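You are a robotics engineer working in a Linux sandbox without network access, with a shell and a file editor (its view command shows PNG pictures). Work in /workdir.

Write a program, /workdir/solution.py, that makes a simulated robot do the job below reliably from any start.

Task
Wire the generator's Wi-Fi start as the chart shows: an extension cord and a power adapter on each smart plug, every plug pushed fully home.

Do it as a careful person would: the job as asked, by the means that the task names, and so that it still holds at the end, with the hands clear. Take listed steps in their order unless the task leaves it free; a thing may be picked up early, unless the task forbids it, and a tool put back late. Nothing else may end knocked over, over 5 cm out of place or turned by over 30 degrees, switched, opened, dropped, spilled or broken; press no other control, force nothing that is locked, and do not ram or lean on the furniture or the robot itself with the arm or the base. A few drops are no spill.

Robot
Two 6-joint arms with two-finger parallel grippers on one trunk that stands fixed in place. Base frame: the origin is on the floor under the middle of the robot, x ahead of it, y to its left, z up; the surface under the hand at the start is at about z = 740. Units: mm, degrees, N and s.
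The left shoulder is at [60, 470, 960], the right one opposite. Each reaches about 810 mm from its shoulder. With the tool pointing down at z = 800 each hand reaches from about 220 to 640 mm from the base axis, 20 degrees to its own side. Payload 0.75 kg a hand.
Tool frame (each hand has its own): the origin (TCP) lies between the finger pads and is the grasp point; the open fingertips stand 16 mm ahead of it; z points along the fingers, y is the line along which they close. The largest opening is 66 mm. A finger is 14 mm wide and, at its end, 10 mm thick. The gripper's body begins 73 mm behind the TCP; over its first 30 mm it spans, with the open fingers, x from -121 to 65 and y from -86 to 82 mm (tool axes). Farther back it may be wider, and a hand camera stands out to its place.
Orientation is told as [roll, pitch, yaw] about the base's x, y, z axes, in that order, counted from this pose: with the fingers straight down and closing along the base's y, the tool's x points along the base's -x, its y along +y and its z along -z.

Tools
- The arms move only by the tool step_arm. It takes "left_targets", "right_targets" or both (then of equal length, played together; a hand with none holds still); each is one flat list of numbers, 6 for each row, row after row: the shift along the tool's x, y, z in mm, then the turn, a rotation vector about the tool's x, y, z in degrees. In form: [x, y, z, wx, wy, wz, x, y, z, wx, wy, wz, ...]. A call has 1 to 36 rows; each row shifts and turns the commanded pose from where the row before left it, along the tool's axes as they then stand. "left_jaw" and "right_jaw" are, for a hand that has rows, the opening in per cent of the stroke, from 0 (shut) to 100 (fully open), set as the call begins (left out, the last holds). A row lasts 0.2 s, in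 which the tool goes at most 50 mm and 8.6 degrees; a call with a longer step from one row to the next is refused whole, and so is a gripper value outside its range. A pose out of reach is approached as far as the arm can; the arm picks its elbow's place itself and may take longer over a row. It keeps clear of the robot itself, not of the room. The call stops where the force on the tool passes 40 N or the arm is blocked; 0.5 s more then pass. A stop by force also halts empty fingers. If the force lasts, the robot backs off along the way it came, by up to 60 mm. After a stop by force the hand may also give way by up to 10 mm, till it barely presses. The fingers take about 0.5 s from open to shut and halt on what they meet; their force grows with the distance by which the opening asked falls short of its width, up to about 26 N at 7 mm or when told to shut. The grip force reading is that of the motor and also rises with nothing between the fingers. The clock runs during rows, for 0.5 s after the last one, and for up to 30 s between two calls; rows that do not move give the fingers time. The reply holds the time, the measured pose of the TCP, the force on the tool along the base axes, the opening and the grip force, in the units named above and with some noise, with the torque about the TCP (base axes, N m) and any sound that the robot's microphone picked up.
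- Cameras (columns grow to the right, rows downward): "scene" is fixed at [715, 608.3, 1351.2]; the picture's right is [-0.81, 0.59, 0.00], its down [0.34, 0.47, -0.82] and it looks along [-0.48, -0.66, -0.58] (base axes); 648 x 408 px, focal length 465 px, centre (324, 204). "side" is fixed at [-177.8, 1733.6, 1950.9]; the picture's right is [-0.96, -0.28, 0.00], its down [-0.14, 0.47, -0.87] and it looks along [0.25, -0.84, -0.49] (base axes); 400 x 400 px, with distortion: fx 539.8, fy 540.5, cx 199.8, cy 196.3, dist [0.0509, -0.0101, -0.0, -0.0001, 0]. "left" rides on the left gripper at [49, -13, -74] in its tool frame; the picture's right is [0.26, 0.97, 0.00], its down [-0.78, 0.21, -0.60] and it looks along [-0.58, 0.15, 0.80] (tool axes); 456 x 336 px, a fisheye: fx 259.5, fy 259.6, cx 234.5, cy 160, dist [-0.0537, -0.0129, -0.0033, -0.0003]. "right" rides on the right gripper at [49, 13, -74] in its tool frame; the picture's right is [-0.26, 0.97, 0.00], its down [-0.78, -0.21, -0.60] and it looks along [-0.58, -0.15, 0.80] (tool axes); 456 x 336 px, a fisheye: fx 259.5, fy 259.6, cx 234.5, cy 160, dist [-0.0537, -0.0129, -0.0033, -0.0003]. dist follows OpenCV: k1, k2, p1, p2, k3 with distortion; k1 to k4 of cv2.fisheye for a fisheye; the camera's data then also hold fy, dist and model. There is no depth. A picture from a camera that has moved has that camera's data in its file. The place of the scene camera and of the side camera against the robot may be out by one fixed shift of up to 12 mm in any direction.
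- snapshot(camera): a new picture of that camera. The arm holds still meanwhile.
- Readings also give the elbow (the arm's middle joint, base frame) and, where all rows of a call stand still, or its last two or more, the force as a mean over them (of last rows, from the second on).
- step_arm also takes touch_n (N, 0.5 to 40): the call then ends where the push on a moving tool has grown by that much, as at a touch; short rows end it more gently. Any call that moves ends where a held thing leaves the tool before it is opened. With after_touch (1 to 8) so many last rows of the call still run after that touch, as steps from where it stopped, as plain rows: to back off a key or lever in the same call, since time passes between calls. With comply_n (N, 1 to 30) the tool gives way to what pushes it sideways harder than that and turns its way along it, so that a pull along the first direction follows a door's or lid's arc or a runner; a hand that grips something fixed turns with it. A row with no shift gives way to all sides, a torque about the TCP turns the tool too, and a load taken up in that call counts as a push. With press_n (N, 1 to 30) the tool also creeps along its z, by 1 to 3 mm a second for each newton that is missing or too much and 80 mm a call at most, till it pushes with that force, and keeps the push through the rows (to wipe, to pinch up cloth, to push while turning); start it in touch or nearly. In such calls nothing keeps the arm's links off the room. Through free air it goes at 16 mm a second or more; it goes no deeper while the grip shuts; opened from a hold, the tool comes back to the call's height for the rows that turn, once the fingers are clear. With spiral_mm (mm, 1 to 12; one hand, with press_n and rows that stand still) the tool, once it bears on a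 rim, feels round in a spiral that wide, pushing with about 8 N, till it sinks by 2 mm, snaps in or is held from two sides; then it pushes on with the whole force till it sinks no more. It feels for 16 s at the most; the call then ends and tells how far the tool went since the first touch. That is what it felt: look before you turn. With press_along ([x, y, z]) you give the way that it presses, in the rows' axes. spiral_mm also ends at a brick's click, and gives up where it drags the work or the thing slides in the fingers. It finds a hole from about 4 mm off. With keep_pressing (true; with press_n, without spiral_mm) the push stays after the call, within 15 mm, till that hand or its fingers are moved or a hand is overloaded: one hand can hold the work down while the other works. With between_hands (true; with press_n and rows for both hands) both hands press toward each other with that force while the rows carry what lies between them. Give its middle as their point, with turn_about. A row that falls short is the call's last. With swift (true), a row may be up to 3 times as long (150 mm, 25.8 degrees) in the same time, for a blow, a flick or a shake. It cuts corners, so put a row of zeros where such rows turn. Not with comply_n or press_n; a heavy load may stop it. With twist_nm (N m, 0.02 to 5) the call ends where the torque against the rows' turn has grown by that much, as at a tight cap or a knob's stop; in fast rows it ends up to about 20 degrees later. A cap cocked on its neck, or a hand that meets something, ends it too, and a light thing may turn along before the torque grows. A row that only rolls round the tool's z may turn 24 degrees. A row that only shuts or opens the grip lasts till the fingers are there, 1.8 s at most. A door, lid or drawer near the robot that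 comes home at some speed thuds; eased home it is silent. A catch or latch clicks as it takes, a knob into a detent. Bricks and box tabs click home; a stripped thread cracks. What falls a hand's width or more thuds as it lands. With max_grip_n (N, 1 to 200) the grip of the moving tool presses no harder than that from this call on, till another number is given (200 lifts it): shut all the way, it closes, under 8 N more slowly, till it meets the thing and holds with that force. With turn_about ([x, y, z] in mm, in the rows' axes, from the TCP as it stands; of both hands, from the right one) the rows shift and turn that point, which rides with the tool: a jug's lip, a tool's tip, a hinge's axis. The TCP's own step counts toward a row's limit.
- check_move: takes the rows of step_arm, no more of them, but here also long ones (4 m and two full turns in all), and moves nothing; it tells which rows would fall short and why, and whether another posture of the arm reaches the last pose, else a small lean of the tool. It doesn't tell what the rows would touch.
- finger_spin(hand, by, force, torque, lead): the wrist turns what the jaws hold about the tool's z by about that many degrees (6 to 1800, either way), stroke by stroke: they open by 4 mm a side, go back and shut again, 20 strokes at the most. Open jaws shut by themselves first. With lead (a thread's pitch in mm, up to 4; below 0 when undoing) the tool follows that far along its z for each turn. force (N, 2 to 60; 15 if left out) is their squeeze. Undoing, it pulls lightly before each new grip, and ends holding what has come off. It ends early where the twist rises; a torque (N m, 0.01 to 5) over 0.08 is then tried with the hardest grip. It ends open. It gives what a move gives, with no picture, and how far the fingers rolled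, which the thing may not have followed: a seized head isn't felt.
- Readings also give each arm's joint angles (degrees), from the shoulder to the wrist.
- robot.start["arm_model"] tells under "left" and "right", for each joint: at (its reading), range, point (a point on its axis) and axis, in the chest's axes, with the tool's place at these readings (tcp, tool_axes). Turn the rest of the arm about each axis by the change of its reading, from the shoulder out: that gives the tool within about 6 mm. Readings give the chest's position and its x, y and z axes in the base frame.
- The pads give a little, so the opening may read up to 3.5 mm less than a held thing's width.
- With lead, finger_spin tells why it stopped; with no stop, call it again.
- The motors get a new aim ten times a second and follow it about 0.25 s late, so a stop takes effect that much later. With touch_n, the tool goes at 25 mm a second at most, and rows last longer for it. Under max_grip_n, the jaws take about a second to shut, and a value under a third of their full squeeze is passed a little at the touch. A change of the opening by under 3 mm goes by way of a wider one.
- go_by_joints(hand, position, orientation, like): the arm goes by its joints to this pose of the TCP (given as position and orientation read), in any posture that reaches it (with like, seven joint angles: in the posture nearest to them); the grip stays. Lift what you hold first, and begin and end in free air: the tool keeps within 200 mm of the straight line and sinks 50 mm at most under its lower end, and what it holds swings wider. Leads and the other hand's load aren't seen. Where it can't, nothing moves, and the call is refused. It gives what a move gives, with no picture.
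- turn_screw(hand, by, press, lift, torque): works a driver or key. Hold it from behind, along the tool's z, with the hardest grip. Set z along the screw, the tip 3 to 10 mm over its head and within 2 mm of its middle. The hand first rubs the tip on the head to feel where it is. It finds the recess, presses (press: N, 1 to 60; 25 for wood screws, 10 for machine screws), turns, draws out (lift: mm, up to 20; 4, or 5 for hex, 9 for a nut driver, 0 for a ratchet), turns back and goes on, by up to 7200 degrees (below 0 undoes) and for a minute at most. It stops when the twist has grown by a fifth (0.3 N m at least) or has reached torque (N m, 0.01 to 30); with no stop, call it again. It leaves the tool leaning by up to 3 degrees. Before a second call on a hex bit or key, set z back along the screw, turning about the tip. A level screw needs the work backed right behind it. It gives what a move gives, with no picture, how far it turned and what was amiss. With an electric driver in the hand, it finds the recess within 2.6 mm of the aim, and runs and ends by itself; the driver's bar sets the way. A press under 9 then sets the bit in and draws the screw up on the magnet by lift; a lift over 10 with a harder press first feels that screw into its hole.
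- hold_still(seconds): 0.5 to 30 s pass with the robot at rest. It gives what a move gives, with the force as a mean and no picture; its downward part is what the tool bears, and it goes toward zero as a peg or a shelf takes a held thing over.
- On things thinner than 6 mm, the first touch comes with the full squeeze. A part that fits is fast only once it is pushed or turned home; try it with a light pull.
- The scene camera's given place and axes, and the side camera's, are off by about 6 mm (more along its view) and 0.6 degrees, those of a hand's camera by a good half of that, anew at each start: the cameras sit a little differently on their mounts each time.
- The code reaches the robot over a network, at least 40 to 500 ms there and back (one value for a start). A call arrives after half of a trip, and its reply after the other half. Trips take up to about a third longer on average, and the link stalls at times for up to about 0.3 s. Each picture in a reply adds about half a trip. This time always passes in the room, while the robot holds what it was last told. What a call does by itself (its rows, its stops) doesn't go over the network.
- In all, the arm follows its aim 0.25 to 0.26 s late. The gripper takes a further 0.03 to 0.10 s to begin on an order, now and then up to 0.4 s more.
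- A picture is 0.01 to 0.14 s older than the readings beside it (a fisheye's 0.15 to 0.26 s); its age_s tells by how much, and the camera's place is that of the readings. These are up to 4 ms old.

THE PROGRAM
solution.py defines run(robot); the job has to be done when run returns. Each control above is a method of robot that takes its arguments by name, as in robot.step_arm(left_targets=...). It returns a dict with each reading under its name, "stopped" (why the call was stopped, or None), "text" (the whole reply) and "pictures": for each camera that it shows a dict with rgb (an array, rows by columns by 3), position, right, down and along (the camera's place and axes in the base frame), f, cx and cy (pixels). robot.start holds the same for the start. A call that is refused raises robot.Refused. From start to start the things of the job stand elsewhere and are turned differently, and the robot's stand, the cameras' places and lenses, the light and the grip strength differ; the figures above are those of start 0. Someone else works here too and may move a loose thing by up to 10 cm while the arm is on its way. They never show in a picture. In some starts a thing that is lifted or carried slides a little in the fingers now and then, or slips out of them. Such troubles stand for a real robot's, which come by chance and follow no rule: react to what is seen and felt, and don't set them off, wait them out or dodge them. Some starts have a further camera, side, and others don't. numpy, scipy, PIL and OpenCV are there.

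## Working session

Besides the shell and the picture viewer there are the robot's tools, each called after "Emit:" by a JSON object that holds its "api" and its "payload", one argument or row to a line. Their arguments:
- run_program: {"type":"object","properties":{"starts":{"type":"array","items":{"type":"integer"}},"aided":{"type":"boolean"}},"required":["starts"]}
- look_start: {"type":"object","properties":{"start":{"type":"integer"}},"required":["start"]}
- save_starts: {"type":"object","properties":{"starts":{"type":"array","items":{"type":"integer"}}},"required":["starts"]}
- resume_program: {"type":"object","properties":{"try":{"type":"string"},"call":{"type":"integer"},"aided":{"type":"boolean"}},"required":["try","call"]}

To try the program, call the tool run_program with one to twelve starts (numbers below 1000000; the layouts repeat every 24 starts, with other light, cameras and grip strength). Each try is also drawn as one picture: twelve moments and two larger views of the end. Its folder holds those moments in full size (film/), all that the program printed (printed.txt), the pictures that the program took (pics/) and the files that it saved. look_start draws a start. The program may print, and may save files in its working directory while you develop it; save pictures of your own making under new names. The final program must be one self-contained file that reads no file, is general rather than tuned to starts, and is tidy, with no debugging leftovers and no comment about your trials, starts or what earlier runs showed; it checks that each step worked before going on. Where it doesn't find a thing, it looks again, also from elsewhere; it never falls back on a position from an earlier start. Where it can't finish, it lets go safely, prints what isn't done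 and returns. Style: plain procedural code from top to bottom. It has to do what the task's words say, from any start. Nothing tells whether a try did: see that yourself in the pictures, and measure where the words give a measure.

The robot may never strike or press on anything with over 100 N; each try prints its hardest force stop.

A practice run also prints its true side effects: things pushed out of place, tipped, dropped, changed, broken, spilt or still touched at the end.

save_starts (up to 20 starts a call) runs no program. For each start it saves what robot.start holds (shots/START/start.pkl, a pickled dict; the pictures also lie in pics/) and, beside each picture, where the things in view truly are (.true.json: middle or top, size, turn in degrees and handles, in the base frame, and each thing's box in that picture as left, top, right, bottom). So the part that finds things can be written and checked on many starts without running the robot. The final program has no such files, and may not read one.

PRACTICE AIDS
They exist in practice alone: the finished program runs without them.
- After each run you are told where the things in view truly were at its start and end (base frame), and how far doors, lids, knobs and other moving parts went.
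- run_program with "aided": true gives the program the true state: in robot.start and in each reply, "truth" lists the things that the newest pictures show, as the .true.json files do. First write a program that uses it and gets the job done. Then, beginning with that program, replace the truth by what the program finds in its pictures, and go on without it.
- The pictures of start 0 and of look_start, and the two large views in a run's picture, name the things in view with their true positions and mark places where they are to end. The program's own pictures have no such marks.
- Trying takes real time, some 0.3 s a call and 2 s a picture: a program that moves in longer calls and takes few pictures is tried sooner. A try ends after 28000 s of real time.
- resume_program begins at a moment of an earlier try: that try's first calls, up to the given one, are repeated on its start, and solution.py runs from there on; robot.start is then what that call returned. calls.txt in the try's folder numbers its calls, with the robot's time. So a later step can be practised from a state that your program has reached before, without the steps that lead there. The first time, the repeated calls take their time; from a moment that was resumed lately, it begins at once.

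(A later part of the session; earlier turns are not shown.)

```bash
cd /workdir && cat src/f_room.py src/j_run.py
```

```text
# ---------------------------------------------------------------- what is where, and keeping clear of it

PLACES = {}  # each thing's pose
SEATS = {}  # for what is plugged in: its host, and its pose in the host's axes
LOOSE = set()  # what is in its socket, but perhaps not home
RELEASES = {}  # for a plug in a box: the tool's pose and its grasp as it let go
CORDS = {}  # for each colour, the cells of the grid where its cord was last seen
EDGES = {}  # of the bench
SNAGS = []  # where a fingertip came down on something unseen
FUMBLES = []  # holds that failed to move a thing
TRIED = []  # ways in which things were rearranged
LAID = []  # places to which a thing was moved, or where it could not be taken
CORD_GRID = np.dstack([GRID, np.full(GRID.shape[:2], BENCH + 3.5)])
PLATFORM = (-200, -600, BENCH), (185, 600, 840)
FIXTURES = {'outlet': 'left', 'relay': 'right'}  # the boxes, and the hand that serves each
TABS = (-22, -86, -40), (4, 86, -32)  # by which a box is screwed down
TRAIL = (-170, -3, -8), (-50, 3, -2)  # where a cord runs behind its end
BEND = 280  # how far behind its ends a cord bends back
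# When a stiff cord is moved by one end, the end to its left stays behind by these shares of its way along, aside
# and round, from each of the three.
LAG = np.array([(.31, -.26, -.41), (-.26, .77, .35), (-.15, .15, .25)])
CORD_PLUGS = ('green plug', 'orange plug')
LEAD_REACH, CORD_REACH = 500, 380  # how far an adapter's lead and an extension cord reach without strain


def kind_of(name):
    return name if name in SHAPES else name.split()[-1]


def family(name):
    """'cord', 'smart plug', 'adapter', 'barrel' or the name of a fixture."""
    kind = kind_of(name)
    return 'smart plug' if 'smart' in kind else 'cord' if ' ' in kind else kind


def members(name):
    """A thing and what is plugged into it, each with its pose in the thing's axes."""
    return [(name, np.eye(4))] + [(other, T) for other, (host, T) in SEATS.items() if host == name]


def cord_ends(name):
    return [(other, T) for other, T in members(name) if family(other) == 'cord']


def twin(end):
    """The other end of a cord."""
    return end.replace('plug', 'socket') if 'plug' in end else end.replace('socket', 'plug')


def loose_twins(name):
    return [twin(end) for end, _ in cord_ends(name) if twin(end) not in SEATS]


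def towed(other, name, T):
    """Where another thing gets to when this one is moved to T."""
    if other not in loose_twins(name):
        return PLACES[other]
    lying, now = level(PLACES[other]), level(T @ dict(cord_ends(name))[twin(other)])
    apart = inverse(level(PLACES[twin(other)])) @ lying
    mirror = np.sign((1, apart[1, 3], apart[1, 3]))
    way = offset(inverse(now @ apart) @ lying)
    x, y, yaw = mirror * (LAG @ (mirror * way[[0, 1, 5]]))
    return now @ apart @ pose((x, y, way[2]), (0, 0, yaw)) @ inverse(lying) @ PLACES[other]


def note_place(name, T):
    for other, inside in members(name):
        PLACES[other] = T @ inside


def tethered(name, T):
    """Whether a thing can lie at T without straining a lead or cord that is plugged in at its other end."""
    ties = [(inside, other.replace(near, far), reach)
            for near, far, reach in (('adapter', 'barrel', LEAD_REACH), ('socket', 'plug', CORD_REACH))
            for other, inside in members(name) if near in other]
    return all(length(carry(T @ inside, (-47, 0, 0)) - PLACES[end][:3, 3]) < reach
               for inside, end, reach in ties if end in SEATS)


def overhang(name, T):
    """How far the bend of a thing's cord sticks out over the bench's edge when the thing lies at T."""
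    bends = [carry(T @ inside, (-BEND, 0, 0)) for _, inside in cord_ends(name)]
    return max([0] + [max(EDGES['near'] - x, y - EDGES['left']) for x, y, _ in bends])


def dragging(name, T):
    """How badly a move to T drags a stiff cord about, by taking its end backward or very far."""
    shifts = [carry(inverse(PLACES[end]), (T @ inside)[:3, 3]) for end, inside in cord_ends(name)]
    return sum(1.5 * max(-shift[0], 0) + 3 * max(length(shift) - 130, 0) for shift in shifts)


def strand(end, T):
    """The two ends of the stretch of cord from its bend to an end that lies at T."""
    return (carry(PLACES[end], (-BEND, 0, 0)) + carry(PLACES[twin(end)], (-BEND, 0, 0))) / 2, T[:3, 3]


def beside(stretch, point):
    """How far a point lies to the left of a stretch, seen from above."""
    return np.cross(stretch[1] - stretch[0], point - stretch[0])[2] / length(stretch[1] - stretch[0])


def tangles(end, T):
    """How many strands of another loose cord lie across the strand to an end at T."""
    own = strand(end, T)
    others = [strand(other, PLACES[other]) for plug in CORD_PLUGS if plug not in [*SEATS, end, twin(end)]
              for other in (plug, twin(plug))]
    return sum(all(beside(a, b[0]) * beside(a, b[1]) < 0 for a, b in ((own, other), (other, own))) for other in others)


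def crosses(name, T):
    """Whether a move to T takes a loose cord's end onto or across its own other strand, or across the other cord."""
    for end, inside in cord_ends(name):
        was, now = (beside(strand(end, PLACES[twin(end)]), U[:3, 3]) for U in (PLACES[end], T @ inside))
        if end.replace('socket', 'plug') not in SEATS:
            return now * np.sign(was) < min(abs(was), 40) - 8 or tangles(end, T @ inside) > tangles(end, PLACES[end])
    return False


def shape_of(name):
    """A thing's shape with what is plugged into it."""
    shape = SHAPES[kind_of(name)]
    if len(members(name)) == 1:
        return shape
    solids = [(carry(T, solid), mix) for other, T in members(name)
              for solid, mix in SHAPES[kind_of(other)]['solids'] if len(solid) > 4 or other == name]
    hosts = members(name) if family(name) == 'smart plug' else members(name)[:1]
    return {**shape, 'solids': solids,
            'spots': [(tuple(carry(T, point).round(1)), material, sign) for other, T in hosts
                      for point, material, sign in SHAPES[kind_of(other)]['spots'] if sign > 0 and material != 'bench']}


def brick(low, high, count=(2, 2, 2)):
    return np.stack(np.meshgrid(*map(np.linspace, low, high, count)), -1).reshape(-1, 3)


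@cache
def bounds(kind):
    """The corners of a simple solid around a kind of thing."""
    solids = [solid for solid, mix in SHAPES[kind]['solids'] if mix]
    return brick(np.vstack(solids).min(0), np.vstack(solids).max(0)) if solids else SHAPES[kind]['solids'][0][0]


def walls(points):
    """Twelve planes that bound a solid with up to eight corners."""
    return np.resize(ConvexHull(points).equations, (12, 4))


HAND_BLOCKS = [(np.eye(4), (-26, -86, -104), (26, 86, -73), (4, 14, 3)),
               (np.eye(4), (-33, -33, -235), (33, 33, -104), (3, 3, 7)),
               (pose((-88, 0, -114), (0, 27, 0)), (-30, -31, -29), (30, 31, 29), (7, 7, 6)),
               (pose((54, 0, -79)), (-24, -25, -12), (14, 25, 12), (4, 5, 3))]


def finger_points(opening):
    return np.array([(x * (7 + (16 - z) / 3), side * (opening / 2 + y * (10 - min(z, 0) * .42)), z)
                     for z in range(16, -62, -6) for x in np.linspace(-1, 1, 7) for y in (0, .5, 1) for side in (-1, 1)
                     if y == 1 or abs(x) == 1])


@cache
def hand_points(opening):
    """Points all over the hand and between its fingertips, in the tool's axes."""
    between = brick((-5, -opening / 2, 4), (5, opening / 2, 10), (2, 7, 2))
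    return np.vstack([finger_points(opening), between] + [carry(T, brick(*block)) for T, *block in HAND_BLOCKS])


def load_points(name):
    """Points all over a thing and what is plugged into it, in its own axes."""
    return np.vstack([carry(T, brick(bounds(kind_of(other))[0], bounds(kind_of(other))[-1], (5, 4, 3)))
                      for other, T in members(name)])


def laden_points(hand):
    """Points all over a hand and what it holds, in the tool's axes."""
    arm = ARMS[hand]
    points = hand_points(round(opening_now(hand)))
    return np.vstack([points, carry(arm['grasp'], load_points(arm['holds']))]) if arm['holds'] else points


def cord_points(skipped):
    """Points on the cords as last seen and on the leads of loose adapters, but not right behind a skipped end."""
    result = SNAGS + [carry(T, (x, 0, -10)) for name, T in PLACES.items() for x in range(-140, -49, 3)
                      if family(name) == 'adapter' and name not in SEATS and name not in skipped]
    for colour, cells in CORDS.items():
        points = CORD_GRID[cells]
        for end in {colour + ' plug', colour + ' socket'} & set(skipped):
            x, y, _ = carry(inverse(level(PLACES[end])), points).T
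            points = points[(abs(y) > 7) | (x > 0) | (x < TRAIL[0][0])]
        result.extend(points)
    return np.reshape(result, (-1, 3))


def obstacles(without=(), hands=(), shrink=0):
    """The things that lie about, except the named ones, and the given hands, as bounding planes; the cords as points.
    Loose things may be shrunk, to let the fingers nudge them aside."""
    skipped = [other for name in [*without, *(arm['holds'] for arm in ARMS.values())] if name
               for other, _ in members(name)]
    room = [walls(carry(T, bounds(kind_of(name)))) + (0, 0, 0, shrink * (' ' in name and name not in SEATS))
            for name, T in PLACES.items() if name not in skipped]
    room += [walls(brick(*PLATFORM))] + [walls(carry(PLACES[box], brick(*TABS))) for box in FIXTURES if box in PLACES]
    for hand in hands:
        fingers_and_load = laden_points(hand)[laden_points(hand)[:, 2] > -65]
        blocks = [carry(T, brick(low, high)) for T, low, high, _ in HAND_BLOCKS]
        room += [walls(carry(tool_now(hand), points))
                 for points in blocks + [brick(fingers_and_load.min(0), fingers_and_load.max(0))]]
    return np.array(room), KDTree(cord_points(skipped) - (0, 0, shrink / 2))


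def outside(points, solids):
    """The least distance from the points to solids given by their planes; below zero inside one."""
    return (solids.reshape(-1, 4) @ np.c_[points, np.ones(len(points))].T).reshape(len(solids), 12, -1).max(1).min()


def clearance(points, room):
    solids, cords = room
    to_cords = cords.query(points[points[:, 2] < BENCH + 35], distance_upper_bound=32)[0]
    return to_cords.min(initial=outside(points, solids))


def ease(hand, poses, points, room, floor=3):
    """How freely a hand takes all these poses: 1 with room to spare, below 0 not at all."""
    joints = [solve(hand, T) for T in poses]
    result = min(1, min(map(slack, joints)) / 12, 3 - np.ptp(joints, axis=0).max() / 20)
    floor = np.where(points[:, 2] < -65, max(floor, 2), floor)
    for T in poses:
        if result > 0:
            placed = carry(T, points)
            result = min(result, (clearance(placed, room) - 2) / 10, ((placed[:, 2] - floor).min() - BENCH) * 10)
    return result


def travel(hand, goal, pace=35, **options):
    """Goes to a tool pose up, over and down, as low as keeps clear of everything."""
    room, points, start = obstacles(hands=[OTHER[hand]]), laden_points(hand), tool_now(hand)
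    routes = []
    for rise in (0, 30, 60, 100, 150):
        top = min(start[2, 3], goal[2, 3]) + rise
        first, last = (raised(T, max(0, top - T[2, 3])) for T in (start, goal))
        over = [solve(hand, first), solve(hand, last)]
        path = divide(hand, over, 20)
        gaps = [min(clearance(placed, room), placed[:, 2].min() - BENCH)
                for placed in (carry(forward(hand, q), points) for q in path)]
        if rise == 0 or min(map(slack, over)) > -8:
            routes.append((min(min(gaps), 22) - rise / 25,
                           line(hand, start, first)[:int(top - start[2, 3] > 1) * 99] + over[1:]
                           + line(hand, last, goal)[:int(top - goal[2, 3] > 1) * 99]))
    follow(hand, max(routes, key=lambda route: route[0])[1], pace, **options)


# ---------------------------------------------------------------- the job

PATIENCE = 3000  # seconds after which no further step is begun


def free_hand(hand):
    """Draws a hand back, lays down what it still holds and takes it clear."""
    if ARMS[hand]['holds'] in set(PLACES) - set(SEATS) and opening_now(hand) > 6:
        go_straight(hand, pose(-25 * held_pose(hand)[:3, 0]) @ tool_now(hand))
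        lay_down(hand)
    elif ARMS[hand]['holds'] or tool_now(hand)[2, 3] < BENCH + 80:
        let_go(hand)
    park(hand)


def recover():
    attempt_to(relax, SIDE)
    for hand in ('right', 'left'):
        if not any(attempt_to(free_hand, hand) for _ in range(3)):
            attempt_to(let_go, hand)


def check_plugs():
    """Goes over the loose plugs in the boxes; over all of them if one was heard to come out."""
    doubtful = [name for name in RELEASES if name in SEATS and (name in LOOSE or 'pop' in HEARD)]
    HEARD.discard('pop')
    for name in doubtful:
        if not attempt_to(check_plug, name):
            recover()


def run(robot):
    if not survey(begin(robot)):
        print('Nothing is wired: not all parts were found.')
        return
    jobs = {f'{label} barrel': (plug_into_box, f'{label} barrel', 'relay', label) for label in ('START', 'STOP')}
    chains = [('START', 'green', 'green smart plug'), ('STOP', 'orange', 'red smart plug')]
    for label, colour, smart in chains:
        jobs[f'{label} adapter'] = (join, smart, 180, f'{label} adapter', pose((-37.1, 0, 0)))
        jobs[f'{colour} socket'] = (join, f'{colour} socket', 0, smart, pose(rotation=(0, 0, 180)))
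    for label, colour, _ in chains[::-1]:
        jobs[f'{colour} plug'] = (plug_into_box, f'{colour} plug', 'outlet', label)
    for in_order in (True, True, False, False):
        for number, (name, (job, *arguments)) in enumerate(jobs.items()):
            if in_order and name in CORD_PLUGS and not set(list(jobs)[:number]) <= set(SEATS):
                break
            for setbacks in (SNAGS, FUMBLES, TRIED, LAID):
                setbacks.clear()
            for _ in range(3):
                if name not in SEATS and ROBOT['reply']['time'] < PATIENCE and not attempt_to(job, *arguments):
                    recover()
        check_plugs()
    recover()
    missing = [name for name in jobs if name not in SEATS or (LOOSE & {name, SEATS[name][0]})]
    print('Not plugged in: ' + ', '.join(missing) + '.' if missing else 'Everything is plugged in.')
```

```bash
cd /workdir && cat src/e_arms.py src/g_look.py
```

```text
# ---------------------------------------------------------------- the arms
# Joint angles and tool poses are the true ones: the readings plus the bias that the cameras reveal.

SIDE = {'left': 1., 'right': -1.}
OTHER = {'left': 'right', 'right': 'left'}
LINKS = [(2, (0, 0, 0)), (1, (60, 0, 300)), (1, (0, 0, 0)), (0, (300, 0, 0)), (1, (0, 0, 0)), (0, (200, 0, 0))]
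WRIST_TO_TOOL = np.array([[0., 0, 1], [0, 1, 0], [-1, 0, 0]])
LOWEST = np.array([-170, -100, -85, -170, 8, -170.])
HIGHEST = np.array([170, 68, 85, 170, 120, 170.])
STIFFNESS = np.array([150, 300, 300, 60, 130, 12.5])  # N m a radian
FRICTION = np.array([.16, 1., .35, .1, .17, .1])  # degrees by which a joint trails its aim
SAG = np.array([.05, -.7, .2, 0, -.1, 0])
USUAL_LEAD = np.array([SAG - FRICTION, SAG + FRICTION])  # of the aim over the joint, turning either way
LEAD_SPREAD = np.array([.5, .8, .8, 1.5, .8, 1.2])
STROKE = 66.2
ROBOT = {}
ARMS = {}
HEARD = set()


class Trouble(Exception):
    """A step went wrong and has to be tried again."""


def attempt_to(action, *arguments):
    try:
        action(*arguments)
    except Trouble as trouble:
        print(f'Trouble: {trouble}.')
        return False
    return True


def frames(hand, joints):
    """The frame of each joint and, last, of the tool."""
    result = [pose((60, 470 * SIDE[hand], 960))]
    for (axis, link), angle in zip(LINKS, joints):
        R = turn(np.eye(3)[axis] * angle)
        result.append(result[-1] @ pose(R @ link, R))
    return result[:-1] + [result[-1] @ pose(rotation=WRIST_TO_TOOL)]


def forward(hand, joints):
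    return frames(hand, joints)[-1]


def solve(hand, T):
    """Joint angles for a tool pose. One out of reach gets a stretched elbow, beyond its range."""
    wrist = T[:3, 3] - 200 * T[:3, 2] - (60, 470 * SIDE[hand], 960)
    upper, bend, span = np.hypot(60, 300), np.arctan2(60, 300), length(wrist)
    shoulder = np.arccos(min((upper ** 2 + span ** 2 - 300 ** 2) / (2 * upper * span), 1))
    elbow = np.arccos(max((upper ** 2 + 300 ** 2 - span ** 2) / (2 * upper * 300), -1))
    rise = np.arctan2(wrist[2], length(wrist[:2]))
    q = np.degrees([np.arctan2(wrist[1], wrist[0]), np.pi / 2 - rise - shoulder - bend, np.pi / 2 - elbow + bend])
    R = (turn((0, 0, q[0])) @ turn((0, q[1] + q[2], 0))).T @ T[:3, :3] @ WRIST_TO_TOOL.T
    return np.r_[q, np.degrees([np.arctan2(R[1, 0], -R[2, 0]), np.arccos(np.clip(R[0, 0], -1, 1)),
                                np.arctan2(R[0, 1], R[0, 2])])]


def solve_near(hand, T, joints):
    """The same for a pose close to a posture. Rather than swing right round, the wrist stays at its limit."""
    q = solve(hand, T)
    q[[3, 5]] = np.clip(joints + wrap(q - joints), -174, 174)[[3, 5]]
    return q


def slack(joints):
    """Degrees left to the nearest limit. A nearly stretched elbow counts as one."""
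    return min((joints - LOWEST).min(), (HIGHEST - joints).min(), (joints[2] + 72) / 2.5)


def twist(hand, T):
    """How far the wrist is wound up at a tool pose, in degrees."""
    return solve(hand, T)[[3, 5]].sum() * SIDE[hand]


def jacobian(hand, joints, point):
    """Shift (mm a radian) and turn of a point that rides with the tool, for each joint, in base axes."""
    chain = frames(hand, joints)
    axes = np.array([T[:3, axis] for T, (axis, _) in zip(chain, LINKS)])
    return np.c_[np.cross(axes, point - np.array([T[:3, 3] for T in chain[:-1]])), axes].T


def leaning(position, direction, tilt):
    """A tool pose with the fingers leaning toward a direction. A positive tilt puts the camera on top."""
    return pose(position, turn((0, 0, direction + 180)) @ turn((0, tilt, 0)) @ np.diag([-1., 1, -1]))


def raised(T, height):
    return pose((0, 0, height)) @ T


def read_joints(hand):
    reply = ROBOT['reply']
    R = Rotation.from_euler('xyz', reply[hand + '_orientation'], degrees=True).as_matrix()
    return solve(hand, pose(reply[hand + '_position'], R @ np.diag([-1., 1, -1])))


def joints_now(hand):
    return read_joints(hand) + ARMS[hand]['bias']


def tool_now(hand):
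    return forward(hand, joints_now(hand))


def opening_now(hand):
    return ROBOT['reply'][hand + '_opening']


def force_now(hand):
    return np.array(ROBOT['reply'][hand + '_force'])


def aim_for(hand, joints, way=0):
    """The aim that leaves the joints at these angles when each comes from the given way (-1 to 1)."""
    low, high = ARMS[hand]['lead']
    return joints - ARMS[hand]['bias'] + (low + high) / 2 + (high - low) / 2 * way


def divide(hand, waypoints, pace):
    """Joint angles along the waypoints in steps of at most pace mm, and a turn to match."""
    path = []
    for a, b in zip(waypoints, waypoints[1:]):
        poses = [forward(hand, a + (b - a) * t) for t in np.linspace(0, 1, 9)]
        steps = np.array([offset(inverse(p) @ q) for p, q in zip(poses, poses[1:])]) * 8
        count = int(max(np.linalg.norm(steps[:, :3], axis=1).max() / pace, abs(b - a).max() / 12,
                        np.linalg.norm(steps[:, 3:], axis=1).max() / min(7, pace / 2))) + 1
        path += [a + (b - a) * (k + 1) / count for k in range(count)]
    return path


def listen(reply):
    """A plug snaps as it goes home, and pops as it is pulled out."""
    HEARD.update(sound for sound in ('snap', 'pop') if sound in str(reply.get('heard')))
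    return reply


def drive(aims, pace=35, rest=2, **options):
    """Takes one or both arms through lists of aims."""
    paths = {hand: divide(hand, [ARMS[hand]['aim']] + list(aims[hand]), pace) for hand in aims}
    count = max(map(len, paths.values())) + rest
    for first in range(0, count, 36):
        parts = {hand: (path + path[-1:] * count)[first:min(first + 36, count)] for hand, path in paths.items()}
        for hand, part in parts.items():
            poses = [forward(hand, q) for q in [ARMS[hand]['aim']] + part]
            options[hand + '_targets'] = [float(v) for a, b in zip(poses, poses[1:]) for v in offset(inverse(a) @ b)]
        try:
            reply = ROBOT['reply'] = listen(ROBOT['robot'].step_arm(**options))
        except ROBOT['robot'].Refused as refusal:
            raise Trouble(f'a move was refused ({refusal})')
        failure = reply['stopped'] or 'out of reach' in reply['text'] and 'the arm fell short'
        for hand, part in parts.items():
            ARMS[hand]['aim'] = read_joints(hand) if failure else part[-1]
        if failure:
            raise Trouble(failure)


def jaw(hand, opening):
    return {hand + '_jaw': float(np.clip(100 * opening / STROKE, 0, 100))}


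def grip(hand, opening):
    drive({hand: [ARMS[hand]['aim']]}, rest=4, **jaw(hand, opening))


def learn_lead(hand, way, gain):
    """Notes how far the joints that have just turned the given way trail their aims.
    What friction cannot explain is put down to the aim itself, which is known only by adding up the steps."""
    arm = ARMS[hand]
    miss = np.clip(arm['aim'] - aim_for(hand, joints_now(hand), way), -1, 1)
    lead = arm['lead'] + gain * miss * np.where([way < 0, way > 0], 1, .5)
    arm['lead'] = np.clip(lead, USUAL_LEAD - LEAD_SPREAD, USUAL_LEAD + LEAD_SPREAD)
    arm['aim'] = arm['aim'] - np.where(way < 0, *(lead - arm['lead']))


def follow(hand, waypoints, pace=35, **options):
    """Goes through lists of joint angles in free air."""
    changes = np.diff([joints_now(hand)] + list(waypoints), axis=0)
    drive({hand: [aim_for(hand, q, np.clip(change / .05, -1, 1)) for q, change in zip(waypoints, changes)]},
          pace, **options)


def line(hand, start, end):
    """Joint angles along a straight line between two tool poses."""
    change = offset(inverse(start) @ end)
    count = int(length(change[:3]) / 20 + length(change[3:]) / 10) + 1
    path = [solve(hand, start)]
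    for k in range(count):
        path.append(solve_near(hand, start @ step(change * (k + 1) / count), path[-1]))
    return path[1:]


def go_straight(hand, T, pace=15, **options):
    follow(hand, line(hand, tool_now(hand), T), pace, **options)


def run_up(hand, T, direction, attempt):
    """Comes to a pose with every joint turning the way it will go on along a direction, so friction is repeatable."""
    q = solve_near(hand, T, joints_now(hand))
    rate = solve_near(hand, pose(direction) @ T, q) - q
    way = np.where(rate < 0, -1., 1.)
    back = way * np.maximum(8 * abs(rate), (.3, 1.2, .6, .8, .5, .8))
    approach = [aim_for(hand, q - back * share, way) for share in (1, .75, .5, .33, .2, .08, 0)]
    drive({hand: [aim_for(hand, q - back, -way)] * 2 + approach}, pace=12)
    learn_lead(hand, way, max(.9 / (1 + .6 * attempt), .3))


def onward(hand, T):
    """The aims that continue a run-up to a pose."""
    return [ARMS[hand]['aim'] + q - joints_now(hand) for q in line(hand, tool_now(hand), T)]


def give(hand, point, force):
    """How far the joints' aims must lead to push with a force (N) at a point."""
    return np.degrees(jacobian(hand, joints_now(hand), point)[:3].T @ force / 1000 / STIFFNESS)


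def relax(hands):
    """Lets the arms stay where they are without pushing."""
    drive({hand: [aim_for(hand, joints_now(hand))] for hand in hands}, pace=4)


# ---------------------------------------------------------------- looking

ALIKE = [('green smart plug',), ('red smart plug',), ('green socket', 'green plug'), ('orange socket', 'orange plug'),
         ('START adapter', 'STOP adapter'), ('START barrel', 'STOP barrel')]
MOUNTS = {'left': pose((48.55, -12.87, -73.9), (-31.147, -23.986, 72.427)),
          'right': pose((48.55, 12.87, -73.9), (-25.684, -33.359, 100.793))}
BIAS_SPREAD = np.array([.7, .7, .7, 2, 2, 2])


def find_mount(hand, view):
    """Notes where the camera truly sits on the hand, if this view shows the open fingertips better than any before."""
    arm, shape, given = ARMS[hand], fingers(STROKE), inverse(MOUNTS[hand])
    for T in search(view, shape, [pose((0, 0, depth)) @ given for depth in (-10, -5, 0, 5, 10)], 28):
        found = fit(view, shape, T, (4, 4, 4, .3, .3, .3), prior=given)
        if found['match'] > arm['mount match']:
            arm['mount'], arm['mount match'] = inverse(found['T']), found['match']


def place_camera(view):
    arm = ARMS[view['hand']]
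    view['tool'] = forward(view['hand'], view['joints'] + arm['bias'])
    view['camera'] = view['tool'] @ arm['mount']
    view['maps'] = {}


def look(hand, picture=None):
    """A view from a hand's camera, with what the two hands hide in it."""
    view = develop(picture or listen(ROBOT['robot'].snapshot(camera=hand))['pictures'][hand])
    view.update(hand=hand, joints=read_joints(hand))
    place_camera(view)
    other = inverse(view['camera']) @ tool_now(OTHER[hand])
    body = {'solids': [(carry(T, brick(low, high)), None) for T, low, high, _ in HAND_BLOCKS]}
    view['covering'] = (covers(fingers(opening_now(hand)), inverse(ARMS[hand]['mount']))
                        + covers(fingers(opening_now(OTHER[hand])), other) + covers(body, other))
    pixels = np.dstack(np.indices(view['blank'].shape)[::-1])
    view['masked'] = view['blank'] | hidden(rays(view, pixels), view['covering'], .015)
    return view


def look_at(hand, point, direction, distance):
    """Takes a view of a point from as steeply above as the arm can, leaning about the given way."""
    room, points = obstacles(hands=[OTHER[hand]]), hand_points(STROKE)
    for swing, tilt in sorted(product((0, 25, -25, 50, -50, 90, -90), (25, 10, -5, -20)),
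                              key=lambda choice: abs(choice[0]) / 40 - choice[1] / 15):
        T = leaning((0, 0, 0), direction + swing, tilt)
        T = pose(point - carry(T @ MOUNTS[hand], np.multiply((0, -.17, .985), distance))) @ T
        if ease(hand, [T, raised(T, -25)], points, room) > .7:
            travel(hand, T, **jaw(hand, STROKE))
            return look(hand)
    return None


def park(hand):
    T = leaning((330, 330 * SIDE[hand], 930), -90 * SIDE[hand], 35)
    if length(offset(inverse(T) @ tool_now(hand))) > 25:
        travel(hand, T, **jaw(hand, STROKE))


def sightings(views, name):
    """Everything that the views show of this thing's kind."""
    shape = shape_of(name)
    if family(name) == 'cord':
        shape = SHAPES[name.replace('plug', 'socket')]
    expected = [PLACES[other] for names in ALIKE if name in names for other in names if other in PLACES]
    return [found for view in views for found in detect(view, shape, family(name) == 'cord', expected)
            if family(name) != 'cord' or not mated(found)]


def plausible(name, found, within):
    """Whether a sighting lies at about the right height, and not on the chart."""
    shape = SHAPES[kind_of(name)]
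    centre = middle(shape, seen_pose(found))
    height = seen_pose(found)[2, 3] - BENCH - shape['rest']
    if name in FIXTURES:
        return abs(height) < within and centre[1] * SIDE[FIXTURES[name]] > 80
    on_chart = centre[0] > 650
    if 'chart' in PLACES:
        x, y, _ = carry(inverse(PLACES['chart']), centre)
        on_chart = x > 5 and abs(y) < 225
    return -within < height < within + 30 and not on_chart


def assign(names, seen, least):
    """Gives the best distinct sightings to the loose ones among things that look alike; returns those it placed."""
    shape = SHAPES[kind_of(names[0])]
    held = [arm['holds'] for arm in ARMS.values()]
    loose = [name for name in names if name not in SEATS and name not in held]
    taken = [middle(shape, PLACES[name]) for name in names if name not in loose]
    chosen = []
    for found in sorted(seen, key=lambda found: -found['quality']):
        centre = middle(shape, seen_pose(found))
        if (found['quality'] > least and plausible(names[0], found, 10) and len(chosen) < len(loose)
                and all(length(centre - other) > 20 for other in taken)):
            taken.append(centre)
            chosen.append(found)

    def cost(name, found):
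        way = min(length(seen_pose(found)[:3, 3] - PLACES[name][:3, 3]), 150) if name in PLACES else 0
        return way + (100 * prong_match(found) * (1 if 'socket' in name else -1) if family(name) == 'cord' else 0)

    order = min(permutations(loose, len(chosen)), key=lambda order: sum(map(cost, order, chosen)))
    pairs = [(name, found) for name, found in zip(order, chosen) if family(name) != 'cord' or cost(name, found) < 135]
    for name, found in pairs:
        note_place(name, grounded(shape, found))
    return [name for name, _ in pairs]


def calibrate_arms(marks):
    """Finds the joints' biases under which all sightings of each flat thing agree and lie level on the bench."""
    names = sorted({name for name, _ in marks})
    starts = {name: seen_pose(found) for name, found in sorted(marks, key=lambda mark: mark[1]['quality'])}
    views = {id(found['view']): found['view'] for _, found in marks}
    noise = np.diag([1, 1, 2, .5, .5, .5])
    weights = [np.linalg.cholesky(np.linalg.inv(np.linalg.inv(found['H'] + 1e-4 * np.eye(6)) + noise)).T
               for _, found in marks]

    def misses(values):
        biases = dict(zip(SIDE, values[:12].reshape(2, 6)))
        cameras = {key: forward(view['hand'], view['joints'] + biases[view['hand']]) @ ARMS[view['hand']]['mount']
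                   for key, view in views.items()}
        lying = {name: pose((x, y, BENCH + SHAPES[kind_of(name)]['rest']), (0, 0, yaw))
                 for name, (x, y, yaw) in zip(names, values[12:].reshape(-1, 3))}
        return np.concatenate([values[:12] / np.tile(BIAS_SPREAD, 2)] + [
            weight @ offset(inverse(cameras[id(found['view'])] @ found['T']) @ lying[name])
            for weight, (name, found) in zip(weights, marks)])

    values = np.concatenate([ARMS[hand]['bias'] for hand in SIDE]
                            + [(*starts[name][:2, 3], heading(starts[name])) for name in names])
    for loss in ('soft_l1', 'cauchy'):
        values = least_squares(misses, values, loss=loss, max_nfev=15).x
    for hand, bias in zip(SIDE, values[:12].reshape(2, 6)):
        ARMS[hand]['bias'] = bias


def find_chart(views):
    yaws = np.arange(-40, 41, 2)
    scores = sum(tally(view, SHAPES['chart'], yaws) for view in views)
    k, i, j = np.unravel_index(np.argmax(scores), scores.shape)
    PLACES['chart'] = pose((*GRID[i, j], BENCH), (0, 0, yaws[k]))


def find_bench(views):
    votes = sum(plan_view(view, 'bench', 0) for view in views)
    EDGES['near'] = GRID[np.argmin(np.cumsum(votes.sum(1))), 0, 0]
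    EDGES['left'] = GRID[0, np.argmax(np.cumsum(votes.sum(0))), 1]


def note_cords(view):
    """Renews the map of each cord that lies still, wherever the view shows the bench from steeply above."""
    sight = CORD_GRID - view['camera'][:3, 3]
    steep = np.linalg.norm(sight, axis=-1) < -1.8 * sight[..., 2]
    held = [end for arm in ARMS.values() if arm['holds'] for end, _ in cord_ends(arm['holds'])]
    for colour, material in (('green', 'moss'), ('orange', 'orange')):
        if not any(colour in end for end in held):
            shown = plan_view(view, material, 3.5) * steep
            things = [cover for name, T in PLACES.items() if family(name) != 'cord' or colour in name
                      for cover in covers(SHAPES[kind_of(name)], inverse(view['camera']) @ T)]
            cord = shown > 0
            cord[cord] = ~hidden(carry(inverse(view['camera']), CORD_GRID[cord]), things, .015)
            _, pieces, sizes, _ = cv2.connectedComponentsWithStats(np.uint8(cord))
            CORDS[colour] = np.where(shown, cord & (sizes[pieces, cv2.CC_STAT_AREA] > 10), CORDS.get(colour, False))


def interpret(views, seen):
    """Calibrates the arms on what the survey saw and places everything; tells whether all was found."""
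    PLACES.clear()
    marks = [(name, found) for name in ('outlet', 'relay', 'green smart plug', 'red smart plug')
             for view in views for found in sorted(seen[name], key=lambda found: -found['quality'])
             if found['view'] is view and found['quality'] > .5 and plausible(name, found, 25)]
    for _ in range(2):
        calibrate_arms(list({(name, id(found['view'])): (name, found) for name, found in marks[::-1]}.values()))
        for view in views:
            place_camera(view)
        PLACES.clear()
        find_chart(views)
        marks = []
        for names in ALIKE + [(name,) for name in FIXTURES]:
            marks += [(name, found) for name in assign(names, seen[names[0]], .55) if family(name) != 'cord'
                      for found in sorted(seen[names[0]], key=lambda found: -found['quality'])
                      if found['quality'] > .5 and length(offset(inverse(PLACES[name]) @ seen_pose(found))) < 20]
    return len(PLACES) == 13


def pair_leads():
    """Each adapter lies side by side with its own barrel plug; the nearer pair is taken for START."""
    adapters = sorted((PLACES['START adapter'], PLACES['STOP adapter']), key=lambda T: T[0, 3])
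    barrels = min(permutations((PLACES['START barrel'], PLACES['STOP barrel'])), key=lambda order: sum(
        np.sqrt(length(offset(inverse(a) @ b) - (0, -64, -9, 0, 0, 0))) for a, b in zip(adapters, order)))
    for label, adapter_pose, barrel_pose in zip(('START', 'STOP'), adapters, barrels):
        PLACES[label + ' adapter'], PLACES[label + ' barrel'] = adapter_pose, barrel_pose


def survey(views):
    """Looks over the bench with both hands, again from other sides while anything is missing."""
    spots_to_see = {'left': [(380, 140, -90), (550, 200, 180), (480, 0, -100), (400, 60, 190)],
                    'right': [(360, -220, 90), (550, -290, 180), (520, -160, 100), (480, -20, 100)]}
    seen = {name: sightings(views, name) for name in [names[0] for names in ALIKE] + list(FIXTURES)}
    for swing, distance in ((0, 270), (-35, 220), (30, 300)):
        for hand in SIDE:
            for x, y, direction in spots_to_see[hand]:
                view = look_at(hand, np.array((x, y, BENCH + 20)), direction + swing * SIDE[hand], distance)
                if view:
                    views.append(view)
                    find_mount(hand, view)
                    for name in seen:
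                        seen[name] += sightings([view], name)
                    view['maps'].clear()
            park(hand)
        if interpret(views, seen):
            pair_leads()
            find_bench(views)
            for box in FIXTURES:
                PLACES[box] = pose((*PLACES[box][:2, 3], BENCH + SHAPES[box]['rest']), (0, 0, heading(PLACES[box])))
            for view in views:
                note_cords(view)
            return True
    return False


def glance(hand, name, point, swing=0, distance=200):
    """Looks at a point and notes all that lies there; tells whether the named thing was among it."""
    view = look_at(hand, point, (swing - 90) * SIDE[hand], distance)
    if not view:
        return False
    placed = [other for names in ALIKE if any(other not in SEATS for other in names)
              for other in assign(names, sightings([view], names[0]), .58 if name in names else .66)]
    note_cords(view)
    return name in placed


def find(hand, name):
    """Looks for a thing where it was last seen, then round about."""
    last = middle(SHAPES[kind_of(name)], PLACES[name])
    near = [((0, 0), 0, 200), ((0, 0), -50, 270), ((-60, 70), 0, 250), ((-60, -70), 0, 250), ((70, 0), -90, 250)]
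    trips = [(hand, last + (*shift, 0), swing, distance) for shift, swing, distance in near]
    trips += [(looker, np.array((x, y * SIDE[looker], BENCH)), 0, 280) for looker in (hand, OTHER[hand])
              if not ARMS[looker]['holds'] for x in (320, 450, 580) for y in (0, 170, 340)]
    for looker, point, swing, distance in trips:
        if looker != hand:
            park(hand)
        seen = glance(looker, name, point, swing, distance)
        if looker != hand:
            park(looker)
        if seen:
            return
    raise Trouble(f'the {name} is nowhere to be seen')


def begin(robot):
    ROBOT.update(robot=robot, reply=robot.start)
    for record in (PLACES, SEATS, LOOSE, RELEASES, CORDS, HEARD):
        record.clear()
    for hand in SIDE:
        ARMS[hand] = {'aim': read_joints(hand), 'bias': np.zeros(6), 'holds': None, 'grasp': None, 'lead': USUAL_LEAD,
                      'mount': MOUNTS[hand], 'mount match': 0}
        find_mount(hand, develop(robot.start['pictures'][hand]))
    return [look(hand, robot.start['pictures'][hand]) for hand in SIDE]
```

```bash
cd /workdir && cat s79.py | head -30; python3 s79.py 2>&1 | tail -50; cat s16.py; cat vp.sh; cat t.py; cat hook.py
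```

```text
import glob,re
for d in sorted(glob.glob('runs/03[6-9]_start*')+glob.glob('runs/04[0-4]_start*')):
    try: lines=open(d+'/trace.txt').read().split('\n')
    except Exception: continue
    out=[]
    for i,l in enumerate(lines):
        m=re.search(r'take (\w+) (green|orange) plug (G.*) (True|False)',l)
        if m:
            o=next((x.split()[-1] for x in lines[i+1:i+40] if ' opening ' in x or 'TROUBLE' in x),'?')
            try: o='%.0f'%float(o)
            except: o='X'
            out.append(m.group(2)[0]+('W' if m.group(4)=='True' else 'c')+o)
        if 'insert left outlet' in l: out.append('I')
        if re.search(r'take \w+ (green|red) smart plug .* False',l) and any('plug outlet' in x for x in lines[:i]): out.append('s')
    print(d[5:],'L%d'%(int(d.split('start')[1])%24),' '.join(out[:22]))
038_start106 L10 oc25 oW26 I gW26 gW26 I
038_start111 L15 oc20 oc26 oW26 I gW26 I
038_start112 L16 ocX s oc26 oW26 I gc13 gW26 I
038_start116 L20 oc26 oWX oWX oWX oWX oWX oWX ocX s oWX oW26 I gW26 I s gcX s s s gc28 gc22 gW26
038_start117 L21 s oc26 oW26 I ocX gc19 gW25 I gWX gWX ocX oc19 ocX gc25 oc20 s oW26 I gc21 gW26 I
038_start119 L23 gc26 oc26 oW26 I s gc13 s gW25 I
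038_start98 L2 oc19 oW26 I gW26 I
039_start116 L20 gW26
039_start117 L21 gW25
039_start119 L23 gW26
039_start98 L2 gW25
040_start116 L20 gW26
040_start117 L21 gW26
040_start119 L23 gW26
040_start98 L2 gW26
041_start122 L2 oc19 oW26 I gW26 I
041_start127 L7 oW26 I s s gc26 gW26 I
041_start130 L10 oc26 oW26 I s s gWX gWX gWX gWX gWX gWX gWX gWX gWX gWX gc23 gWX gWX
041_start131 L11 oc26 s s s s s s s
041_start134 L14 oW25 I s gW25 I
041_start137 L17 oW25 I gW26 I
041_start140 L20 s oc25 oW26 I gW25 I
041_start141 L21 oWX oW29 I s oc26 oWX oc19 oWX s oWX oW27 I gc19 gW26 I
041_start143 L23 oc26 oW26 I gW26 I
042_start144 L0 
042_start146 L2 gc26 oW26 I s gW25 I
042_start151 L7 oW26 I s gW26 I
042_start154 L10 oW26 I
042_start155 L11 oc26 oW26 I gc19 gW26 I
042_start160 L16 oc25 oc26 s oc27 s oc26 gc26 oc25 s oc26 gc26 gW26 I s s
042_start164 L20 oW32 oW30 oW30 I gW26 I
042_start165 L21 oW26 I gW26 I
042_start167 L23 oW25 I s gW26 I
043_start168 L0 ocX oW26 I s s s s gWX gWX gcX gWX gWX
043_start178 L10 oc26 s oc26
043_start184 L16 s oc17 oW26 I s s gc21 gW26 I
043_start186 L18 oW26 I gW25 I
043_start187 L19 oW25 I gW26 I
043_start190 L22 oW25 I gW25 I
043_start192 L0 gc26 gc26 s s oc18 oW25 I s
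043_start202 L10 oc18 s oc26 oc25 oc26 oc26 oW26 I s gc13 gW31 I
043_start208 L16 oc19 oW26 I
044_start216 L0 oW26 I s s s gc20 gW25 I
044_start223 L7 oW26 I gc26 gc19 gW26 I
044_start226 L10 oc25 oc25 s s oc26 oc25 oc20 oW26 I gc16 gW32 I
044_start227 L11 oc25 oW25 I gc17 gc20 gW20 I s
044_start229 L13 oW25 I gc5 gW29 I
044_start232 L16 oW26 I s gW26 I
044_start236 L20 oW32 I s gW25 I s oW26 I
044_start237 L21 oc26 oW29 I gW26 I
exec(open('off.py').read())
L=layouts(); fake(0)
TOOL={}; row=[]
PARK={h:leaning((330, 330 * SIDE[h], 930), -90 * SIDE[h], 35) for h in SIDE}
def tool_now(h): return TOOL[h]
def opening_now(h): return ARMS[h]['hold'].width if ARMS[h]['holds'] else 66
def travel(h,T,*a,**k): TOOL[h]=T
def find(*a):
    for c in ('green','orange'):
        M=np.zeros(GRID.shape[:2],np.uint8); P=[]
        if any(c in e for a in ARMS.values() if a['holds'] for e,_ in cord_ends(a['holds'])): continue
        for e,w in ((c+' plug',1),(c+' socket',-1)):
            if PLACES[e][2,3]<770: P+=list(carry(PLACES[e],[(-62,0,0),(-170,0,0),(-250,0,0)][::w]))
        cv2.polylines(M,[np.int32((np.array(P)[:,1::-1]-GRID[0,0,::-1])/3*16)],False,1,2,8,4); CORDS[c]=M>0
RNG=np.random.default_rng(0); NOISE=float(__import__('os').environ.get('NOISE',0))
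def glance(h,n,*a,**k):
    if __import__('os').environ.get('G'): PLACES[n]=towed(n,ARMS['right']['holds'],held_pose('right')); return True
def relax(*a): pass
def check_grasp(*a): pass
def insert(hand,host,seat): TOOL[hand]=backed_off(hand,anchor(host)@next((ARMS[h]['grasp'] for h in holders(host)),PLACES[host])@seat,0)
def take(h,n,g,working):
    TOOL[h]=grasp_pose(n,PLACES[n],g); ARMS[h].update(holds=n,grasp=inverse(grasp_pose(n,PLACES[n],g._replace(swing=0)))@PLACES[n],hold=g._replace(swing=0))
    for e,_ in cord_ends(n): CORDS.pop(e.split()[0],None)
    if not working: row.append('fetch %s %s %s#%s'%(h[0],n,'' if g.point[0] in (-14,-12,-18,-18.5) else g.point[0],TRIED[-1][1] if TRIED else ''))
    elif grasp_ease(h,n,PLACES[n],g,obstacles([n]))<=0: row.append('nudge '+n)
def put_down(h,T):
    n=ARMS[h]['holds']; d=length(T[:2,3]-PLACES[n][:2,3]); B=lambda T:'%d,%d/%d'%(*T[:2,3],heading(T))
    if __import__('os').environ.get('V') and family(n)!='cord' and loose_twins(n): e=loose_twins(n)[0]; row.append('\n   {%s held %s ref %s -> %s; plug %s -> %s}'%(n,B(held_pose(h)),B(PLACES[n]),B(T),B(PLACES[e]),B(towed(e,n,T))))
    if d>50 or family(n)=='cord': row.append('(%s by %d)'%(n,d) if family(n)!='cord' else '(%s/%d>%s/%d)'%(PLACES[n][:2,3].round().astype(int),heading(PLACES[n]),T[:2,3].round().astype(int),heading(settled(n,T,ARMS[h]['hold']))))
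    if family(n)=='cord': T=settled(n,T,ARMS[h]['hold'])@pose((-40,0,0),(0,0,RNG.normal(0,NOISE)))@pose((40,0,0))
    PLACES.update({e:towed(e,n,T)@pose((RNG.normal(0,NOISE),RNG.normal(0,NOISE),0),(0,0,RNG.normal(0,NOISE/2))) for e in loose_twins(n)})
    note_place(n,T); ARMS[h]['holds']=None
def let_go(h): ARMS[h]['holds']=None
_m=meeting
def meeting(host,seat):
    r=_m(host,seat); T=r[1]@ARMS['left']['grasp']; d=T[:3,3]-PLACES[host][:3,3]
    if 'socket' in host and (length(d[:2])>70 or d[2]>65): row.append('meet %s %s'%(host,d.round()))
    return r
ims=[]; SHOTS=[]
_re=rearrange
def rearrange(h,n,f):
    if n in CORD_PLUGS: SHOTS.append((s,n,topview(PLACES,.42,[(cord_points([]),(200,0,0))])))
    return _re(h,n,f)
for s in eval(sys.argv[1]):
    t0=time.time()
    PLACES.clear(); SEATS.clear(); PLACES.update(L[s][0]); PLACES.setdefault('outlet',pose((0,522,.7))@PLACES['relay']); row.clear(); TOOL.update(PARK)
    for a in ARMS.values(): a['holds']=None
    a=topview(PLACES,.3); EDGES.update(near=PLACES['outlet'][0,3]-345,left=PLACES['outlet'][1,3]+338); find()
    jobs = {f'{label} barrel': (plug_into_box, f'{label} barrel', 'relay', label) for label in ('START', 'STOP')}
    chains = [('START', 'green', 'green smart plug'), ('STOP', 'orange', 'red smart plug')]
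    for label, colour, smart in chains:
        jobs[f'{label} adapter'] = (join, smart, 180, f'{label} adapter', pose((-37.1, 0, 0)))
        jobs[f'{colour} socket'] = (join, f'{colour} socket', 0, smart, pose(rotation=(0, 0, 180)))
    for label, colour, _ in chains[::-1]:
        jobs[f'{colour} plug'] = (plug_into_box, f'{colour} plug', 'outlet', label)
    for n,(j,*r) in jobs.items():
        LAID.clear(); TRIED.clear()
        try: j(*r)
        except Trouble as t:
            row.append('**%s**'%t)
            for x in ARMS.values(): x['holds']=None
        TOOL.update(PARK)
    print(s,'%.0fs'%(time.time()-t0),'; '.join(row).replace(' smart plug','S').replace('orange','or'),flush=True)
    ims.append(np.vstack([a,topview(PLACES,.3)]))
if SHOTS: mont([x[2] for x in SHOTS],4,'/workdir/v/b%s.png'%sys.argv[2],1,['%d %s'%x[:2] for x in SHOTS])
pickle.dump(ims,open('/tmp/ims%s.pkl'%sys.argv[2],'wb'))
#!/bin/bash
cd /workdir; (python3 s16.py 'range(0,24,2)' 0 > /tmp/o0 2>&1 &  python3 s16.py 'range(1,24,2)' 1 > /tmp/o1 2>&1; wait); sort -n /tmp/o0 /tmp/o1 | sed 's/fetch /f/g; s/ by / /g'; echo fetches $(cat /tmp/o0 /tmp/o1 | grep -o fetch | wc -l) old $(cat /tmp/p0 /tmp/p1 | grep -o fetch | wc -l)
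run = developing(run)


# ================= development hook
import pickle, time, sys, traceback
np.set_printoptions(precision=1, suppress=True, linewidth=200)
DEV = {'call': 0, 'depth': 0, 'log': [], 'quiet': 0, 'out': open('trace.txt', 'w', buffering=1), 't0': time.time(), 'states': {}}
def note(*a): print('%4d %5.0f' % (DEV['call'], ROBOT['reply']['time'] if ROBOT else 0), ' ' * DEV['depth'], *a, file=DEV['out'])
class Spy:
    def __init__(s, r): s.r, s.start, s.Refused = r, r.start, r.Refused
    def snapshot(s, **k):
        r = s.r.snapshot(**k); DEV['call'] += 1; DEV['truth'] = r.get('truth'); return r
    def step_arm(s, **k):
        if DEV['call'] > 820: raise RuntimeError('development cutoff')
        r = s.r.step_arm(**k); DEV['call'] += 1
        extra = [l for l in r['text'].split('\n') if not l.startswith(('time', 'left_', 'right_', 'chest', 'left joints', 'right joints', 'truth', 'stops so far'))]
        if extra: note('TEXT', extra)
        if DEV.get('loud'):
            ROBOT['reply'] = r
            note('   ', *[f"{h[0]} p{tool_now(h)[:3,3]} F{np.array(r[h+'_force'])} o{r[h+'_opening']}" for h in SIDE if h + '_targets' in k])
        return r
def brief(v):
    if isinstance(v, (dict, list)): return ''
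    if isinstance(v, Grasp): return 'G(%s f%d s%d t%d)' % (v.point, v.facing, v.swing, v.tilt)
    if isinstance(v, np.ndarray) and v.shape == (4, 4): return '%s/%.0f' % (v[:3, 3].round(), heading(v))
    return str(v) if isinstance(v, (str, int, bool, float, np.ndarray)) else '.'
def traced(name, loud=False, after=None):
    f = globals()[name]
    def g(*a, **k):
        note(name, *map(brief, a)); DEV['depth'] += 1; was = DEV.get('loud'); DEV['loud'] = loud or was
        try:
            r = f(*a, **k)
            if after: after(r, *a)
            return r
        except Trouble as t:
            if not hasattr(t, 'told'): note('TROUBLE', t); t.told = True
            raise
        finally: DEV['depth'] -= 1; DEV['loud'] = was
    globals()[name] = g
def plain_arms(): return pickle.loads(pickle.dumps({h: {**a, 'hold': tuple(a.get('hold') or ())} for h, a in ARMS.items()}))
def overlay(view, shape, T, cov):
    e = outline(view, shape, T, cov, spacing=2.5)
    if len(e['pixels']):
        m, c = find_edges(view, e, 1.); view['entry']['dots'].append((np.float32(e['pixels']), (c > .3) & (abs(m) < 1)))
_look, _refine, _fit_pair, _detect = look, refine, fit_pair, detect
def look(hand, picture=None):
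    view = _look(hand, picture); f = sys._getframe(1)
    tag = f.f_back.f_code.co_name if f.f_code.co_name[0] == '<' else f.f_code.co_name
    view['entry'] = {'call': DEV['call'], 'hand': hand, 'tag': tag, 'dots': [], 'joints': view['joints'], 'camera': view['camera'], 'truth': DEV.get('truth'),
                     'arms': plain_arms(), 'reply': {k: v for k, v in ROBOT['reply'].items() if k not in ('pictures', 'truth', 'arm_model')}, 'cords': {c: np.packbits(m) for c, m in CORDS.items()}, 'places': dict(PLACES), 'seats': dict(SEATS)}
    DEV['log'].append(view['entry']); return view
def detect(view, shape, *r):
    DEV['quiet'] += 1; R = _detect(view, shape, *r); DEV['quiet'] -= 1
    for f in R: overlay(view, shape, f['T'], view['covering'])
    return R
def refine(view, shape, guess, *a, **k):
    f = _refine(view, shape, guess, *a, **k)
    if not DEV['quiet']:
        if view['entry']['tag'] != 'measure': overlay(view, shape, f['T'], view['covering'])
        note('fit m%.2f sh%.2f' % (f['match'], f['share']), 'd', offset(inverse(guess) @ seen_pose(f)))
    return f
def fit_pair(views, shapes, poses, priors, spreads, *a):
    P, m = _fit_pair(views, shapes, poses, priors, spreads, *a)
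    for k, v in enumerate(views):
        own = P[k + 1]; oth = own @ (inverse(P[0]) if k else P[0])
        overlay(v, shapes[k], own, v['covering'] + (covers(shapes[1 - k], oth) if len(views) > 1 else [])); overlay(v, shapes[1 - k], oth, v['covering'] + covers(shapes[k], own))
        v['entry']['pair'] = (poses, priors, P)
    note('pair', np.round(m, 2).tolist(), 'dX', offset(inverse(priors[0]) @ P[0]), 'slip', *[offset(inverse(a) @ b) for a, b in zip(priors[1:], P[1:])])
    return P, m
_measure = measure
def measure(hand, host, link, *a):
    link = _measure(hand, host, link, *a); home = anchor(host) @ link @ DEV['seat']
    note('tips', prong_tips(hand, home), 'ang', angles(inverse(home) @ held_pose(hand)))
    return link
_insert = insert
def insert(hand, host, seat):
    DEV['seat'] = seat; return _insert(hand, host, seat)
def checkpoint(*a):
    DEV['states'][DEV['call']] = pickle.dumps((PLACES, SEATS, plain_arms())); note('checkpoint')
def restore(robot, folder, call):
    D = pickle.load(open(f'/workdir/runs/{folder}/log.pkl', 'rb'))
    P, S, A = pickle.loads(D['states'][call]) if call in D['states'] else [(l['places'], l['seats'], l['arms']) for l in D['log'] if l['call'] == call][0]
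    for a in A.values(): a['hold'] = a['hold'] and Grasp(*a['hold'])
    PLACES.update(P); SEATS.update(S); ARMS.update(A); DEV['call'] = call
    ROBOT.update(robot=robot, reply=robot.start)
for n in ('recover', 'find', 'rearrange', 'fetch', 'make_way', 'bring_closer', 'make_room', 'hand_over', 'put_down', 'let_go', 'park', 'lay_down', 'sight', 'enter', 'within_reach', 'stand_by', 'uncover', 'tow', 'unbury', 'seek'): traced(n)
for n in ('plug_into_box', 'join', 'pick', 'insert'): traced(n, after=checkpoint)
traced('push', True); traced('slide'); traced('check_plug')
traced('survey', after=lambda r, *a: (note(r, EDGES, ARMS['left']['bias'], ARMS['right']['bias'], *[f'{n} {brief(T)}' for n, T in PLACES.items()]), checkpoint()))
traced('take', after=lambda r, h, *a: note('opening', opening_now(h)))
traced('glance'); traced('meeting', after=lambda r, *a: note('meet', brief(r[1]), brief(r[2])))
traced('check_grasp', after=lambda r, h, *a: note('pads', carry(inverse(ARMS[h]['grasp']), (0, 0, 8)), 'lean %.0f' % np.degrees(np.arcsin(ARMS[h]['grasp'][2, 0]))))
_run_up = run_up
def run_up(hand, T, *d):
    _run_up(hand, T, *d); note('run_up miss', offset(inverse(T) @ tool_now(hand)))
_grip, _onward = grip, onward
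def onward(hand, T): DEV['goal'] = T; return _onward(hand, T)
def grip(hand, opening):
    if opening == 0: note('before shutting: miss (base)', tool_now(hand)[:3, 3] - DEV['goal'][:3, 3], 'F', np.array(ROBOT['reply'][hand + '_force']))
    _grip(hand, opening)
def developing(f):
    def g(robot):
        try: f(Spy(robot))
        except Exception: print(traceback.format_exc()[-900:])
        finally:
            note('end: real %.0f s, cpu %.0f s, mem %d' % (time.time() - DEV['t0'], time.process_time(), __import__('resource').getrusage(0).ru_maxrss / 1000))
            pickle.dump({'log': DEV['log'], 'states': DEV['states']}, open('log.pkl', 'wb'))
    return g
```

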